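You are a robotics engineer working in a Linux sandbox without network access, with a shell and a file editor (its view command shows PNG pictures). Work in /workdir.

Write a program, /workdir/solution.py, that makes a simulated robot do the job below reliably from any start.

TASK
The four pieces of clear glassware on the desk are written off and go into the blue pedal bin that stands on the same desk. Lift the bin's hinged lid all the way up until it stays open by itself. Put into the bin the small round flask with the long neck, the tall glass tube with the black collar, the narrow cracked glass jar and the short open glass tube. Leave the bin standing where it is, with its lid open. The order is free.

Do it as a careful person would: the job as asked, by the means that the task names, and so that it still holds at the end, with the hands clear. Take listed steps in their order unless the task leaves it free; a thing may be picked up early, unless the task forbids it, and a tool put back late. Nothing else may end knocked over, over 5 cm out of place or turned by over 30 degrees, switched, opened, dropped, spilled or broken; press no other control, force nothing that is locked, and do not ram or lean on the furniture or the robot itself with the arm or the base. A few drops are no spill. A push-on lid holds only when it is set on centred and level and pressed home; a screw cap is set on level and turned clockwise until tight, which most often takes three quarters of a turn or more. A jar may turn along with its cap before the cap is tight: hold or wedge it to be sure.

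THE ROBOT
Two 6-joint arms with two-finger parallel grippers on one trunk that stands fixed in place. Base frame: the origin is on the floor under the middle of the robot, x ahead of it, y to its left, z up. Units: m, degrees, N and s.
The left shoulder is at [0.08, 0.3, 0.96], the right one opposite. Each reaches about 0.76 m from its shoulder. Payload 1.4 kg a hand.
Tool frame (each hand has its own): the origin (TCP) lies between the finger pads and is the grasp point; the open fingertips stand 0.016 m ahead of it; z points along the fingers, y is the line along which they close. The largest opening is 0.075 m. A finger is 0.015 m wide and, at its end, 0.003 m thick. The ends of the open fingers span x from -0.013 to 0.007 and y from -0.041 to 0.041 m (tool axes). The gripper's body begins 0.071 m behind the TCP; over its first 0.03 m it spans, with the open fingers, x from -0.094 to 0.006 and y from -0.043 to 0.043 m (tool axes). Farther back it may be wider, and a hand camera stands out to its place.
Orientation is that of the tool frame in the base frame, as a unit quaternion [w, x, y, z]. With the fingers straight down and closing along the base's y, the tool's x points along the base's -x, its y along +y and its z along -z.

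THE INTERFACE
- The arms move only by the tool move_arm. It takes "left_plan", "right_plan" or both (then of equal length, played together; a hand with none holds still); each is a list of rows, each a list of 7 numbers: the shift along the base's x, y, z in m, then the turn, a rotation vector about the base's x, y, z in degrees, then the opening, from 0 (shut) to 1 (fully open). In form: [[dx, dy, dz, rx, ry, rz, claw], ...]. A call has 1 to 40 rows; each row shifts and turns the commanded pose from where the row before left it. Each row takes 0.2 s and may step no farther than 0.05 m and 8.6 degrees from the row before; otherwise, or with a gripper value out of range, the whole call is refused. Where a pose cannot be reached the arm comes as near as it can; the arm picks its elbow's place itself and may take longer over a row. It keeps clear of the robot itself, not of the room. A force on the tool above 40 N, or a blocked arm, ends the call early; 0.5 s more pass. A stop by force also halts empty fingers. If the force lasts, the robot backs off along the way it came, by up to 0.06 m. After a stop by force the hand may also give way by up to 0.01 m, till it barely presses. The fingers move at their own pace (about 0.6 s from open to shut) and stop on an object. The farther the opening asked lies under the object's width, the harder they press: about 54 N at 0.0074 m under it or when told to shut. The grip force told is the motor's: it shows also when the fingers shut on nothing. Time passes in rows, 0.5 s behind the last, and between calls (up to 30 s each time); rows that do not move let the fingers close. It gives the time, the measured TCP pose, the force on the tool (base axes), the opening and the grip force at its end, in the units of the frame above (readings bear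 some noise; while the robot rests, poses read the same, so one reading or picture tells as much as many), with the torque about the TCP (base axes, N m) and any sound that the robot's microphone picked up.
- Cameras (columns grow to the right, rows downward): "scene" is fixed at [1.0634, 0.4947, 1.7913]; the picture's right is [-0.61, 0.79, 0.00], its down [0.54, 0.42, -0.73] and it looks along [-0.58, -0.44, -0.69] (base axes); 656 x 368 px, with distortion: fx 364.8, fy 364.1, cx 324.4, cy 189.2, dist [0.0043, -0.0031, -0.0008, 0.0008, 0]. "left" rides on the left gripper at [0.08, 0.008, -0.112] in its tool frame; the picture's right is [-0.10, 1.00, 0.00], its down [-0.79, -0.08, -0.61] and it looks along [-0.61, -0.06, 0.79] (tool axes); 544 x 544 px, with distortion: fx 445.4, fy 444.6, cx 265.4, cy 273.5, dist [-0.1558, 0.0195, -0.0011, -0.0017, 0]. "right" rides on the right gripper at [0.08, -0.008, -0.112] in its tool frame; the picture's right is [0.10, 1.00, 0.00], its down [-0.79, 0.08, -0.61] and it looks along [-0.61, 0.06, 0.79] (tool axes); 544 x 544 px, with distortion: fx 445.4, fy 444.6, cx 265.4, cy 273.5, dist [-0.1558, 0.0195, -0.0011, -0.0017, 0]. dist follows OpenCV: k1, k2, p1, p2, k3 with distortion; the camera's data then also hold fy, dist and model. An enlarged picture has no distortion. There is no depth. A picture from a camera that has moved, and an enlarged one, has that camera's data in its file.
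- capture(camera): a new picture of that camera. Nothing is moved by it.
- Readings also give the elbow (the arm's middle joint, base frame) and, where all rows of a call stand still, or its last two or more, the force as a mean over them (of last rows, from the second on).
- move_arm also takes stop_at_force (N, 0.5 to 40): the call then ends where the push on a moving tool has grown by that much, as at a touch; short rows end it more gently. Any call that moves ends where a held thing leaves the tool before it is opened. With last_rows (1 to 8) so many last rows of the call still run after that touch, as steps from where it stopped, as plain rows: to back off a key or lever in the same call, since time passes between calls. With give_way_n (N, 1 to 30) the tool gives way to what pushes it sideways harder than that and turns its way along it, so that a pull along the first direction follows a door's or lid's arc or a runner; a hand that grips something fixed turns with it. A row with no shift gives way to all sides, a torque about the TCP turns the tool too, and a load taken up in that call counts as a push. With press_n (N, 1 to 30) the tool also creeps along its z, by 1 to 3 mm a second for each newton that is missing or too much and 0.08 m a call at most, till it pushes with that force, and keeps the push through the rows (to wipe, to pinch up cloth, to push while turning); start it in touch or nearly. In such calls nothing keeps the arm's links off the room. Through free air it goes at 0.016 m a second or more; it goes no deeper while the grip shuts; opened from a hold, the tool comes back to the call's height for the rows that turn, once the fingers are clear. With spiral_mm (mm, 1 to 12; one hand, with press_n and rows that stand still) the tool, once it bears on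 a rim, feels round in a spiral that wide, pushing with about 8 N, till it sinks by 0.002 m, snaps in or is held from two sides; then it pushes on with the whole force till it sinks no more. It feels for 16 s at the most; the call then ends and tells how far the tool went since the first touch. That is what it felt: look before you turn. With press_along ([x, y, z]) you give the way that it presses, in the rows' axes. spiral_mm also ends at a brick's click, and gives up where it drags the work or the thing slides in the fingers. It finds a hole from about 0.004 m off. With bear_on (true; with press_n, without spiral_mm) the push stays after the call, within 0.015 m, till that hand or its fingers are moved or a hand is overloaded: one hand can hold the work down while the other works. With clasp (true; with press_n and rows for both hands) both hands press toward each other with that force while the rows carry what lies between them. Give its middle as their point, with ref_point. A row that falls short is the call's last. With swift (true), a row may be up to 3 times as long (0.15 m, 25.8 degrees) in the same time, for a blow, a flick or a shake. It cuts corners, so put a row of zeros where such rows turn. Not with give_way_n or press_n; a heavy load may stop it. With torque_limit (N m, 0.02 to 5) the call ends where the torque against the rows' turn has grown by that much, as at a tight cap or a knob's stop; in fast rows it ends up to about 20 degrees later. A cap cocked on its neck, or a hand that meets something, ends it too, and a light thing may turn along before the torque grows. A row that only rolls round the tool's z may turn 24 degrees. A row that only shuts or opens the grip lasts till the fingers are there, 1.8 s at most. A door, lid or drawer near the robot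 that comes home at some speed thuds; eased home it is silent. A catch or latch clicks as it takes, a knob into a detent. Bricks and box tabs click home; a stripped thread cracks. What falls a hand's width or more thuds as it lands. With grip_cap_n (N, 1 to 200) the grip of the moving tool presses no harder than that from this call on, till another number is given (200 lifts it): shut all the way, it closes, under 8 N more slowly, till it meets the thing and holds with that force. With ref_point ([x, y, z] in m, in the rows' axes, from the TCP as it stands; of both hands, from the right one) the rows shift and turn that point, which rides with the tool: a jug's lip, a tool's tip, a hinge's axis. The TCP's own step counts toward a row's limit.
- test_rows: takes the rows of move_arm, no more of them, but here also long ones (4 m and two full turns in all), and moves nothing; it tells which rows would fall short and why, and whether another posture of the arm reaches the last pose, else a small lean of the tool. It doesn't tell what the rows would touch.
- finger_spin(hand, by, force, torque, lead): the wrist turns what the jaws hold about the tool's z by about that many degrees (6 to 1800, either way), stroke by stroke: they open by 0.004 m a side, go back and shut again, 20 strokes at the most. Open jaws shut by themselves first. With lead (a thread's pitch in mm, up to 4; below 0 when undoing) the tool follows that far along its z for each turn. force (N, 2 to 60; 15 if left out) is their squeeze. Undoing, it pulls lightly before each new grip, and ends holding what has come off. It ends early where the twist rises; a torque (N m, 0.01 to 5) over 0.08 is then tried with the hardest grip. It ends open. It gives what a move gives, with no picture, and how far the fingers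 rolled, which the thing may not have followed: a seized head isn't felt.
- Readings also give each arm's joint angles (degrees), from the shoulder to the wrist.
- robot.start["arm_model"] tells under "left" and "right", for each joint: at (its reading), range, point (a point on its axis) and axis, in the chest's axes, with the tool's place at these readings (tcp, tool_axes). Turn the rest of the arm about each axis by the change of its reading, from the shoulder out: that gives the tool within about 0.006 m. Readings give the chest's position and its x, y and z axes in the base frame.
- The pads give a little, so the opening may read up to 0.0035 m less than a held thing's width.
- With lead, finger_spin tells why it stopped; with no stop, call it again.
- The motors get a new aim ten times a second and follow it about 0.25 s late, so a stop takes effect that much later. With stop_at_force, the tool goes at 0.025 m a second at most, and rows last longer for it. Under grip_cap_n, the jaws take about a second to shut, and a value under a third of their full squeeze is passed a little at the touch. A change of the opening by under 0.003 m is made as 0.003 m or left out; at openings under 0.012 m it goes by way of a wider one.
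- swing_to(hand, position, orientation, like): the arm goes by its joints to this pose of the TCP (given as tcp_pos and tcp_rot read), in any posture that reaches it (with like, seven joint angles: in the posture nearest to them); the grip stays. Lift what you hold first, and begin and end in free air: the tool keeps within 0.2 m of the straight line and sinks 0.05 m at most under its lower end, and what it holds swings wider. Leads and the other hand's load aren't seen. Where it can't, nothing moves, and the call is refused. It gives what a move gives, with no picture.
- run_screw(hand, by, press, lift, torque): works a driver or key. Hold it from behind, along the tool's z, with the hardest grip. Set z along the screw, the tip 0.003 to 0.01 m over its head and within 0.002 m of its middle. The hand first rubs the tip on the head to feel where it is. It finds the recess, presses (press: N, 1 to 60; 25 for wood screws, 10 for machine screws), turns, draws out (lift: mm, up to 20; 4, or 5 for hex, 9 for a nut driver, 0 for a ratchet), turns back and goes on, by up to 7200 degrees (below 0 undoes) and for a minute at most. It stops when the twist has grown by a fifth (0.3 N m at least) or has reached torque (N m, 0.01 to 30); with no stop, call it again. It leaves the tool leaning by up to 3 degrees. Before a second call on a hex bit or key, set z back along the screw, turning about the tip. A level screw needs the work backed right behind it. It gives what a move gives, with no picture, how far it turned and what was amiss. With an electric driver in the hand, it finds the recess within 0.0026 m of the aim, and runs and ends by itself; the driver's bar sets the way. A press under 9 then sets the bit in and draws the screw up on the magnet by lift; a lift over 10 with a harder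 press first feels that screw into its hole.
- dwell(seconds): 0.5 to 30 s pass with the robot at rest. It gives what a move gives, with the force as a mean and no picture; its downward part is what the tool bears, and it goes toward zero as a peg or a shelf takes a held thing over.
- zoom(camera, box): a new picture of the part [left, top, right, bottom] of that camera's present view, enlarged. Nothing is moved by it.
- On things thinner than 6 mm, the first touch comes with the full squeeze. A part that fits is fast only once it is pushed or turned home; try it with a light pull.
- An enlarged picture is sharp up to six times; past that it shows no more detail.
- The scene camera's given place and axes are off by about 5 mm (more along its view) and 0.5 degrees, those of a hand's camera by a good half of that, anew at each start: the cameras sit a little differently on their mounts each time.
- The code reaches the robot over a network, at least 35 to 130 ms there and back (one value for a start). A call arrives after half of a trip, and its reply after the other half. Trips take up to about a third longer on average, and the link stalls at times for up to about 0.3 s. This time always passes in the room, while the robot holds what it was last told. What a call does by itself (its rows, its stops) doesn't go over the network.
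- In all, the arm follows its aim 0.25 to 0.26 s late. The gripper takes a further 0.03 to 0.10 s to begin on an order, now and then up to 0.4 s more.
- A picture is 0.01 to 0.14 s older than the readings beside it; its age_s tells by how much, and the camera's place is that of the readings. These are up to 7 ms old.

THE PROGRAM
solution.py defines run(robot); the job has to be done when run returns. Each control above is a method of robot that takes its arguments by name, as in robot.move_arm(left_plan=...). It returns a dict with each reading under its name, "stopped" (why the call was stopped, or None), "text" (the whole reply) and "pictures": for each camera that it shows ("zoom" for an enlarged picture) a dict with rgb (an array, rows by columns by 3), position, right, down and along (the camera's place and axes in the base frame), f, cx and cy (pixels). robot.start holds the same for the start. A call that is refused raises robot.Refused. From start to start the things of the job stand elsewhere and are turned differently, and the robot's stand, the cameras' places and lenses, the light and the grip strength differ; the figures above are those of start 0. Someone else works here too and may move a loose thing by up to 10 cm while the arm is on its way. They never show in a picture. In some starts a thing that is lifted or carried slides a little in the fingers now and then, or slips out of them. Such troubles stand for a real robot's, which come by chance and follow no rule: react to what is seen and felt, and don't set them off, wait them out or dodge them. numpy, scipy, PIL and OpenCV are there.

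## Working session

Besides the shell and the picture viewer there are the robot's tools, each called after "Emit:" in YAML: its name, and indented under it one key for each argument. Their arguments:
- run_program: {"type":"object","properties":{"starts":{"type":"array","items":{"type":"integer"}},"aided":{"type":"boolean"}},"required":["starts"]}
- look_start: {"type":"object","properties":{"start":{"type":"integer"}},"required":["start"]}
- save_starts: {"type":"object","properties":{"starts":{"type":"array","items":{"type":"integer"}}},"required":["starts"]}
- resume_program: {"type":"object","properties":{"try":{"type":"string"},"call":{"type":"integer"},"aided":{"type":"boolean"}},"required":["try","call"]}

Start 0 reads:
time_s: 0.0
left_tcp_pos: [0.3968, 0.2973, 0.8845]
left_tcp_rot: [0.0, 0.005, 1.0, -0.003]
left_force: [-0.8, -0.6, -0.8]
left_torque: [0.0, -0.01, -0.02]
left_opening: 0.075
left_grasp_force: 0.1
left_joint angles: [0.3, 26.7, 0.0, 93.4, 59.9, 89.7, -0.2]
left_elbow: [0.1991, 0.2991, 1.1958]
right_tcp_pos: [0.396, -0.2999, 0.8845]
right_tcp_rot: [-0.002, -0.003, 1.0, -0.003]
right_force: [-0.2, 0.2, -0.2]
right_torque: [0.01, -0.02, 0.02]
right_opening: 0.075
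right_grasp_force: 0.0
right_joint angles: [0.2, 26.8, 0.0, 93.4, 60.0, 90.3, -0.2]
right_elbow: [0.199, -0.2999, 1.1958]
chest position: [-0.0001, 0.0001, 0.9601]
chest axes: [[1.0, 0.0, 0.0], [0.0, 1.0, 0.0], [0.0, 0.0, 1.0]]
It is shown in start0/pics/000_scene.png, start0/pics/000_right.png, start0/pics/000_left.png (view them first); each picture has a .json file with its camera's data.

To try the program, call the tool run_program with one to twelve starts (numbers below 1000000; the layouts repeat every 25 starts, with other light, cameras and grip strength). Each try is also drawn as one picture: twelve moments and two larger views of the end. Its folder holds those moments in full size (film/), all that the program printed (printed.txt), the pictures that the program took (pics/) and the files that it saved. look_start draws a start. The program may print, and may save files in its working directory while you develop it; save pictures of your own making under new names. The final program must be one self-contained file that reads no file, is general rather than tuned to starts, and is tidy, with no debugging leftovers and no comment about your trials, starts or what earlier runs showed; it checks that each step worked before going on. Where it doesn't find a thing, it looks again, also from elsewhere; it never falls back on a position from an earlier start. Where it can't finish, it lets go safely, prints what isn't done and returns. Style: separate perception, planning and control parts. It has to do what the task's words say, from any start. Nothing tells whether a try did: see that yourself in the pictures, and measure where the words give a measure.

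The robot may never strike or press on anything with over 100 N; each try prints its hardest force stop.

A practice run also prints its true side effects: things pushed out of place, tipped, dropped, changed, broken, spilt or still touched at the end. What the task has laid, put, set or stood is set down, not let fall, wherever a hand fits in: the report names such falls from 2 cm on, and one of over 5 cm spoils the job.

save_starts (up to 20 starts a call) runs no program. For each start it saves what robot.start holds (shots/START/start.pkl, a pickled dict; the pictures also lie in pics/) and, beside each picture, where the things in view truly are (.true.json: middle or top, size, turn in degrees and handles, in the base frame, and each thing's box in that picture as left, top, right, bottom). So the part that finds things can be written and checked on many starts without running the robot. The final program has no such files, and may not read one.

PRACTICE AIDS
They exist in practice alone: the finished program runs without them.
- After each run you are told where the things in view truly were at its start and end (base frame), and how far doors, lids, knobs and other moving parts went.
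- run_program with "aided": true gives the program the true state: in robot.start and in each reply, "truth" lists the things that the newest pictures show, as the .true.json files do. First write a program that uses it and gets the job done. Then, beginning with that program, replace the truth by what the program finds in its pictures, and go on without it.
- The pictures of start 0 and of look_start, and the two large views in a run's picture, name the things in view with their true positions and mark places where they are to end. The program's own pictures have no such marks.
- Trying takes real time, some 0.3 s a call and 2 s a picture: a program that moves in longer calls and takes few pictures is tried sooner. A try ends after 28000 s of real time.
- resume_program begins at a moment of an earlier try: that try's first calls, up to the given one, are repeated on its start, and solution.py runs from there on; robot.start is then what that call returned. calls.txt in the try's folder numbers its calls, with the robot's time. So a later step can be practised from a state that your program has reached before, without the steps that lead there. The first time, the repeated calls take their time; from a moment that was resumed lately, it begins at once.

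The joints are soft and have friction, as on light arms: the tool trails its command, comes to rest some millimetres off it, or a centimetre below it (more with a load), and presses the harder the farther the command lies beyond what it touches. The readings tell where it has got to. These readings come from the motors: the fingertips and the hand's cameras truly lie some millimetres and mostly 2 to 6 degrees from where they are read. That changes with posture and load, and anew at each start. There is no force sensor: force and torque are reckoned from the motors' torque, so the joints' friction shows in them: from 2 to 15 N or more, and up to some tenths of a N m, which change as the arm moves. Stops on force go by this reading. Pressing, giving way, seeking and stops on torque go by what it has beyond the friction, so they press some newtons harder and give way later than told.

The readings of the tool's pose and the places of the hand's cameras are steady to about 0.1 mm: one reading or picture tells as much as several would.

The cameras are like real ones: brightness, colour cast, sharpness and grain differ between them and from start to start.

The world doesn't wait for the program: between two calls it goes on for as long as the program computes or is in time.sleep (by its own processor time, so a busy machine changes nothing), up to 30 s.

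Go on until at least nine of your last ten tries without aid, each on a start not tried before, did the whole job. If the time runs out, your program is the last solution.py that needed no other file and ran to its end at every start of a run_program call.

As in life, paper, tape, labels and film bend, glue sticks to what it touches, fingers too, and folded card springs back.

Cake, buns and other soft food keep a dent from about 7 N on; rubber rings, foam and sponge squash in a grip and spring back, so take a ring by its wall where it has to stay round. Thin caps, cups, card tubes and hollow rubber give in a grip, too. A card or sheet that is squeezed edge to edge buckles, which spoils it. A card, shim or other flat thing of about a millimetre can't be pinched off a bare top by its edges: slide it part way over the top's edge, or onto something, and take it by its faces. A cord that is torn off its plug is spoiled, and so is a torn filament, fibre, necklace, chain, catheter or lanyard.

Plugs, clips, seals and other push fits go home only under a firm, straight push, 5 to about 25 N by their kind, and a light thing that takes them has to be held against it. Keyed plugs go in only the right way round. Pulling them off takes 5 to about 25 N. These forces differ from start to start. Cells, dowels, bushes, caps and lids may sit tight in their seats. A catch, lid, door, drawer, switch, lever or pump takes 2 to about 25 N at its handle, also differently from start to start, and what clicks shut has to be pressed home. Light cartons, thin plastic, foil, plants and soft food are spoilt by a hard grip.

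```bash
cd /workdir; ls -laR . | head -50; cat start0/pics/*.json; nproc; free -g; python3 -c "import cv2, scipy, numpy; print(cv2.__version__, scipy.__version__, numpy.__version__)"; pip list 2>/dev/null
```

```text
.:
total 16
drwxr-xr-x  4 agent agent 4096 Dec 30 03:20 .
drwxr-xr-x 22 root  root  4096 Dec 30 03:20 ..
drwxr-xr-x  2 agent agent 4096 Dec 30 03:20 pics
drwxr-xr-x  3 agent agent 4096 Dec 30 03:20 start0

./pics:
total 8
drwxr-xr-x 2 agent agent 4096 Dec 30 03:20 .
drwxr-xr-x 4 agent agent 4096 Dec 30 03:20 ..

./start0:
total 12
drwxr-xr-x 3 agent agent 4096 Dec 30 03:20 .
drwxr-xr-x 4 agent agent 4096 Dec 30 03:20 ..
drwxr-xr-x 2 agent agent 4096 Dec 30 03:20 pics

./start0/pics:
total 1020
drwxr-xr-x 2 agent agent   4096 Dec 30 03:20 .
drwxr-xr-x 3 agent agent   4096 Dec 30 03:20 ..
-rw-r--r-- 1 agent agent    278 Jan  1  1970 000_left.json
-rw-r--r-- 1 agent agent 334488 Jan  1  1970 000_left.png
-rw-r--r-- 1 agent agent    279 Jan  1  1970 000_right.json
-rw-r--r-- 1 agent agent 345723 Jan  1  1970 000_right.png
-rw-r--r-- 1 agent agent    277 Jan  1  1970 000_scene.json
-rw-r--r-- 1 agent agent 339655 Jan  1  1970 000_scene.png
{"position": [0.3166, 0.3068, 0.9961], "right": [0.1083, 0.9941, -0.007], "down": [0.787, -0.0815, 0.6116], "along": [0.6074, -0.0718, -0.7912], "f": 445.4, "cx": 265.4, "cy": 273.5, "fy": 444.6, "dist": [-0.1558, 0.0195, -0.0011, -0.0017, 0], "model": "radial", "age_s": 0.045}{"position": [0.3165, -0.3089, 0.9962], "right": [-0.1028, 0.9947, -0.0058], "down": [0.7898, 0.0851, 0.6075], "along": [0.6048, 0.0578, -0.7943], "f": 445.4, "cx": 265.4, "cy": 273.5, "fy": 444.6, "dist": [-0.1558, 0.0195, -0.0011, -0.0017, 0], "model": "radial", "age_s": 0.04}{"position": [1.0634, 0.4947, 1.7913], "right": [-0.6084, 0.7936, 0.0], "down":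 [0.5443, 0.4173, -0.7277], "along": [-0.5775, -0.4428, -0.6859], "f": 364.8, "cx": 324.4, "cy": 189.2, "fy": 364.1, "dist": [0.0043, -0.0031, -0.0008, 0.0008, 0], "model": "radial", "age_s": 0.031}2
               total        used        free      shared  buff/cache   available
Mem:               3           0           3           0           0           3
Swap:              0           0           0
4.12.0 1.16.1 2.3.5
```

View /workdir/start0/pics/000_scene.png

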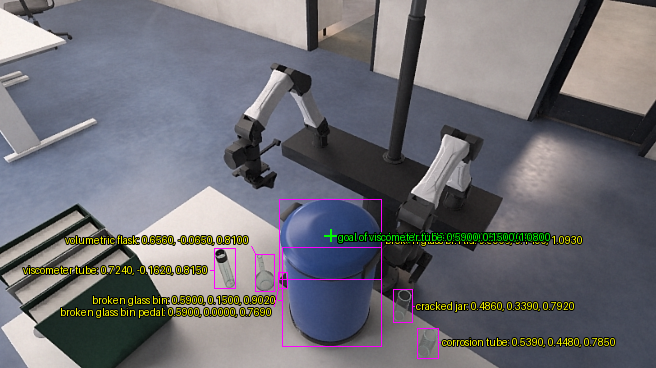

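View /workdir/start0/pics/000_right.png

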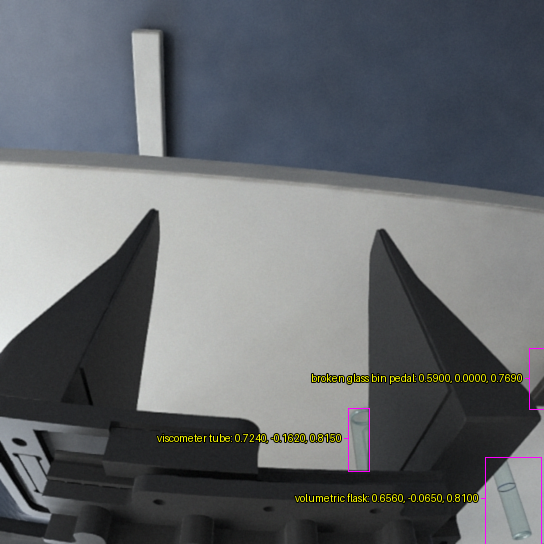

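View /workdir/start0/pics/000_left.png

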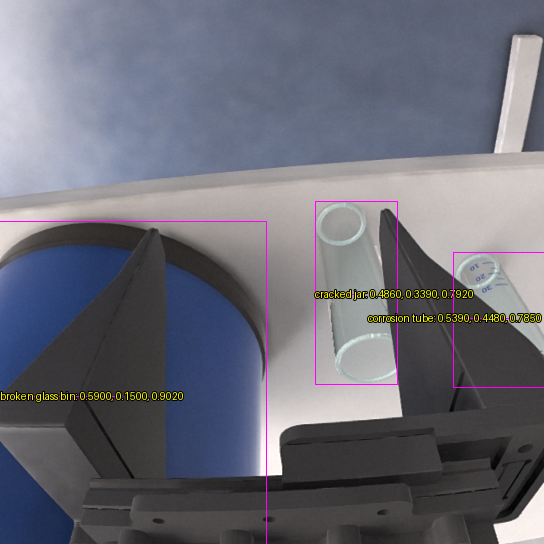

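Emit:
save_starts:
  starts: [0,1,2,3,4,5,6,7,8,9,10,11,12,13,14,15,16,17,18,19]

```text
shots/0: start.pkl, pics/000_scene.true.json, pics/000_right.true.json, pics/000_left.true.json
shots/1: start.pkl, pics/000_scene.true.json, pics/000_right.true.json, pics/000_left.true.json
shots/2: start.pkl, pics/000_scene.true.json, pics/000_right.true.json, pics/000_left.true.json
shots/3: start.pkl, pics/000_scene.true.json, pics/000_right.true.json, pics/000_left.true.json
shots/4: start.pkl, pics/000_scene.true.json, pics/000_right.true.json, pics/000_left.true.json
shots/5: start.pkl, pics/000_scene.true.json, pics/000_right.true.json, pics/000_left.true.json
shots/6: start.pkl, pics/000_scene.true.json, pics/000_right.true.json, pics/000_left.true.json
shots/7: start.pkl, pics/000_scene.true.json, pics/000_right.true.json, pics/000_left.true.json
shots/8: start.pkl, pics/000_scene.true.json, pics/000_right.true.json, pics/000_left.true.json
shots/9: start.pkl, pics/000_scene.true.json, pics/000_right.true.json, pics/000_left.true.json
shots/10: start.pkl, pics/000_scene.true.json, pics/000_right.true.json, pics/000_left.true.json
shots/11: start.pkl, pics/000_scene.true.json, pics/000_right.true.json, pics/000_left.true.json
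shots/12: start.pkl, pics/000_scene.true.json, pics/000_right.true.json, pics/000_left.true.json
shots/13: start.pkl, pics/000_scene.true.json, pics/000_right.true.json, pics/000_left.true.json
shots/14: start.pkl, pics/000_scene.true.json, pics/000_right.true.json, pics/000_left.true.json
shots/15: start.pkl, pics/000_scene.true.json, pics/000_right.true.json, pics/000_left.true.json
shots/16: start.pkl, pics/000_scene.true.json, pics/000_right.true.json, pics/000_left.true.json
shots/17: start.pkl, pics/000_scene.true.json, pics/000_right.true.json, pics/000_left.true.json
shots/18: start.pkl, pics/000_scene.true.json, pics/000_right.true.json, pics/000_left.true.json
shots/19: start.pkl, pics/000_scene.true.json, pics/000_right.true.json, pics/000_left.true.json
```

Emit:
look_start:
  start: 1

```text
time_s: 0.0
left_tcp_pos: [0.3984, 0.3005, 0.8857]
left_tcp_rot: [0.003, 0.0, 1.0, -0.003]
left_force: [0.2, -0.4, -0.5]
left_torque: [0.0, 0.01, -0.02]
left_opening: 0.0749
left_grasp_force: 0.1
left_joint angles: [-0.3, 26.6, 0.0, 93.2, 59.7, 89.6, -0.2]
left_elbow: [0.1979, 0.301, 1.196]
right_tcp_pos: [0.3974, -0.2996, 0.8844]
right_tcp_rot: [0.001, -0.004, 1.0, -0.003]
right_force: [-0.4, 1.2, 0.0]
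right_torque: [-0.06, -0.01, 0.04]
right_opening: 0.0749
right_grasp_force: 0.0
right_joint angles: [0.3, 26.8, 0.0, 93.3, 59.8, 90.4, -0.2]
right_elbow: [0.1991, -0.2991, 1.1959]
chest position: [-0.0, 0.0, 0.96]
chest axes: [[1.0, 0.0, 0.0], [0.0, 1.0, 0.0], [0.0, 0.0, 1.0]]
pictures: runs/002_start1/pics/000_scene.png, runs/002_start1/pics/000_right.png, runs/002_start1/pics/000_left.png
```

Emit:
save_starts:
  starts: [20,21,22,23,24,25,26,27,28,29,30,31,32,33,34,35,36,37,38,39]

```text
shots/20: start.pkl, pics/000_scene.true.json, pics/000_right.true.json, pics/000_left.true.json
shots/21: start.pkl, pics/000_scene.true.json, pics/000_right.true.json, pics/000_left.true.json
shots/22: start.pkl, pics/000_scene.true.json, pics/000_right.true.json, pics/000_left.true.json
shots/23: start.pkl, pics/000_scene.true.json, pics/000_right.true.json, pics/000_left.true.json
shots/24: start.pkl, pics/000_scene.true.json, pics/000_right.true.json, pics/000_left.true.json
shots/25: start.pkl, pics/000_scene.true.json, pics/000_right.true.json, pics/000_left.true.json
shots/26: start.pkl, pics/000_scene.true.json, pics/000_right.true.json, pics/000_left.true.json
shots/27: start.pkl, pics/000_scene.true.json, pics/000_right.true.json, pics/000_left.true.json
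shots/28: start.pkl, pics/000_scene.true.json, pics/000_right.true.json, pics/000_left.true.json
shots/29: start.pkl, pics/000_scene.true.json, pics/000_right.true.json, pics/000_left.true.json
shots/30: start.pkl, pics/000_scene.true.json, pics/000_right.true.json, pics/000_left.true.json
shots/31: start.pkl, pics/000_scene.true.json, pics/000_right.true.json, pics/000_left.true.json
shots/32: start.pkl, pics/000_scene.true.json, pics/000_right.true.json, pics/000_left.true.json
shots/33: start.pkl, pics/000_scene.true.json, pics/000_right.true.json, pics/000_left.true.json
shots/34: start.pkl, pics/000_scene.true.json, pics/000_right.true.json, pics/000_left.true.json
shots/35: start.pkl, pics/000_scene.true.json, pics/000_right.true.json, pics/000_left.true.json
shots/36: start.pkl, pics/000_scene.true.json, pics/000_right.true.json, pics/000_left.true.json
shots/37: start.pkl, pics/000_scene.true.json, pics/000_right.true.json, pics/000_left.true.json
shots/38: start.pkl, pics/000_scene.true.json, pics/000_right.true.json, pics/000_left.true.json
shots/39: start.pkl, pics/000_scene.true.json, pics/000_right.true.json, pics/000_left.true.json
```

```bash
cd /workdir; ls shots/0 shots/0/pics; cat shots/0/pics/000_scene.true.json; echo; python3 -c "
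import pickle
d=pickle.load(open('shots/0/start.pkl','rb'))
for k,v in d.items():
    if k=='pictures':
        for c,p in v.items(): print(c,{a:(b if a!='rgb' else b.shape) for a,b in p.items()})
    else: print(k,repr(v))
"
```

```text
shots/0:
pics
start.pkl

shots/0/pics:
000_left.json
000_left.png
000_left.true.json
000_right.json
000_right.png
000_right.true.json
000_scene.json
000_scene.png
000_scene.true.json
{"time_s": 0.0, "things": [{"name": "broken glass bin lid", "centre": [0.59, 0.149, 1.093], "handles": [[0.59, 0.013, 1.081]], "moves": "turns", "axis": [-1.0, 0.0, 0.0], "pivot": [0.59, 0.275, 1.079], "now": -0.0, "shut_open": [0.0, 94.0], "box": [279, 199, 381, 279]}, {"name": "cracked jar", "centre": [0.486, 0.339, 0.792], "size": [0.036, 0.036, 0.125], "yaw": 171.0, "tilt": 0, "foot_top_z": [0.73, 0.855], "box": [393, 289, 412, 322]}, {"name": "broken glass bin", "centre": [0.59, 0.15, 0.902], "size": [0.25, 0.25, 0.345], "yaw": 0.0, "tilt": 0, "foot_top_z": [0.73, 1.075], "box": [282, 247, 381, 346]}, {"name": "volumetric flask", "centre": [0.656, -0.065, 0.81], "size": [0.062, 0.054, 0.16], "yaw": 107.0, "tilt": 0, "foot_top_z": [0.73, 0.89], "box": [255, 254, 274, 291]}, {"name": "corrosion tube", "centre": [0.539, 0.448, 0.785], "size": [0.036, 0.036, 0.11], "yaw": -71.0, "tilt": 0, "foot_top_z": [0.73, 0.84], "box": [417, 328, 438, 358]}, {"name": "viscometer tube", "centre": [0.724, -0.162, 0.815], "size": [0.032, 0.032, 0.17], "yaw": -167.0, "tilt": 0, "foot_top_z": [0.73, 0.9], "box": [214, 248, 235, 288]}, {"name": "broken glass bin pedal", "centre": [0.59, 0.0, 0.769], "handles": [[0.59, -0.003, 0.774]], "moves": "turns", "axis": [1.0, 0.0, 0.0], "pivot": [0.59, 0.245, 0.766], "now": -0.0, "shut_open": [0.0, 6.0], "box": [278, 272, 287, 288]}]}
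stopped None
text 'time_s: 0.0\nleft_tcp_pos: [0.3968, 0.2973, 0.8845]\nleft_tcp_rot: [0.0, 0.005, 1.0, -0.003]\nleft_force: [-0.8, -0.6, -0.8]\nleft_torque: [0.0, -0.01, -0.02]\nleft_opening: 0.075\nleft_grasp_force: 0.1\nleft_joint angles: [0.3, 26.7, 0.0, 93.4, 59.9, 89.7, -0.2]\nleft_elbow: [0.1991, 0.2991, 1.1958]\nright_tcp_pos: [0.396, -0.2999, 0.8845]\nright_tcp_rot: [-0.002, -0.003, 1.0, -0.003]\nright_force: [-0.2, 0.2, -0.2]\nright_torque: [0.01, -0.02, 0.02]\nright_opening: 0.075\nright_grasp_force: 0.0\nright_joint angles: [0.2, 26.8, 0.0, 93.4, 60.0, 90.3, -0.2]\nright_elbow: [0.199, -0.2999, 1.1958]\nchest position: [-0.0001, 0.0001, 0.9601]\nchest axes: [[1.0, 0.0, 0.0], [0.0, 1.0, 0.0], [0.0, 0.0, 1.0]]'
time_s 0.0
left_tcp_pos [0.3968, 0.2973, 0.8845]
left_tcp_rot [0.0, 0.005, 1.0, -0.003]
left_force [-0.8, -0.6, -0.8]
left_torque [0.0, -0.01, -0.02]
left_opening 0.075
left_grasp_force 0.1
left_joint angles [0.3, 26.7, 0.0, 93.4, 59.9, 89.7, -0.2]
left_elbow [0.1991, 0.2991, 1.1958]
right_tcp_pos [0.396, -0.2999, 0.8845]
right_tcp_rot [-0.002, -0.003, 1.0, -0.003]
right_force [-0.2, 0.2, -0.2]
right_torque [0.01, -0.02, 0.02]
right_opening 0.075
right_grasp_force 0.0
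right_joint angles [0.2, 26.8, 0.0, 93.4, 60.0, 90.3, -0.2]
right_elbow [0.199, -0.2999, 1.1958]
chest position [-0.0001, 0.0001, 0.9601]
chest axes [[1.0, 0.0, 0.0], [0.0, 1.0, 0.0], [0.0, 0.0, 1.0]]
scene {'position': array([1.0634, 0.4947, 1.7913]), 'right': array([-0.6084,  0.7936,  0.    ]), 'down': array([ 0.5443,  0.4173, -0.7277]), 'along': array([-0.5775, -0.4428, -0.6859]), 'f': 364.8, 'cx': 324.4, 'cy': 189.2, 'fy': 364.1, 'dist': array([ 0.0043, -0.0031, -0.0008,  0.0008,  0.    ]), 'model': 'radial', 'age_s': 0.031, 'rgb': (368, 656, 3)}
right {'position': array([ 0.3165, -0.3089,  0.9962]), 'right': array([-0.1028,  0.9947, -0.0058]), 'down': array([0.7898, 0.0851, 0.6075]), 'along': array([ 0.6048,  0.0578, -0.7943]), 'f': 445.4, 'cx': 265.4, 'cy': 273.5, 'fy': 444.6, 'dist': array([-0.1558,  0.0195, -0.0011, -0.0017,  0.    ]), 'model': 'radial', 'age_s': 0.04, 'rgb': (544, 544, 3)}
left {'position': array([0.3166, 0.3068, 0.9961]), 'right': array([ 0.1083,  0.9941, -0.007 ]), 'down': array([ 0.787 , -0.0815,  0.6116]), 'along': array([ 0.6074, -0.0718, -0.7912]), 'f': 445.4, 'cx': 265.4, 'cy': 273.5, 'fy': 444.6, 'dist': array([-0.1558,  0.0195, -0.0011, -0.0017,  0.    ]), 'model': 'radial', 'age_s': 0.045, 'rgb': (544, 544, 3)}
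arm_model {'left': {'at': [0.32, 26.71, 0.0, 93.38, 59.91, 89.67, -0.22], 'range': [[-148.0, 173.0], [-88.0, 118.0], [0.0, 0.0], [2.0, 175.0], [-88.0, 88.0], [2.0, 178.0], [-118.0, 118.0]], 'point': [[0.06, 0.3, -0.0409], [0.08, 0.2999, 0.0], [0.08, 0.2999, 0.0], [0.1987, 0.2992, 0.2358], [0.4407, 0.2978, 0.1649], [0.4802, 0.2977, 0.0909], [0.4407, 0.2977, 0.0556]], 'axis': [[0.0, 0.0, -1.0], [0.0056, 1.0, 0.0], [0.0, 0.0, 0.0], [0.0056, 1.0, 0.0], [0.0056, 1.0, 0.0], [1.0, -0.0056, 0.0], [0.0, 0.0058, 1.0]], 'slides': [False, False, False, False, False, False, False], 'tcp': [0.3967, 0.2973, -0.0754], 'tool_axes': [[-1.0, 0.0095, 0.0], [0.0095, 0.9999, -0.0058], [0.0, -0.0058, -1.0]]}, 'right': {'at': [0.16, 26.8, 0.0, 93.4, 60.03, 90.28, -0.21], 'range': [[-148.0, 173.0], [-88.0, 118.0], [0.0, 0.0], [2.0, 175.0], [-88.0, 88.0], [2.0, 178.0], [-118.0, 118.0]], 'point': [[0.06, -0.3, -0.0409], [0.08, -0.2999, 0.0], [0.08, -0.2999, 0.0], [0.199, -0.2996, 0.2357], [0.441, -0.2989, 0.1643], [0.4802, -0.2988, 0.0901], [0.4405, -0.2991, 0.055]], 'axis': [[0.0, 0.0, 1.0], [-0.0028, 1.0, 0.0], [0.0, 0.0, 0.0], [-0.0028, 1.0, 0.0], [-0.0028, 1.0, 0.0], [-1.0, -0.0028, 0.0038], [-0.0038, -0.0049, -1.0]], 'slides': [False, False, False, False, False, False, False], 'tcp': [0.396, -0.3, -0.0758], 'tool_axes': [[-1.0, -0.0065, 0.0039], [-0.0065, 1.0, -0.0049], [-0.0038, -0.0049, -1.0]]}}
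```

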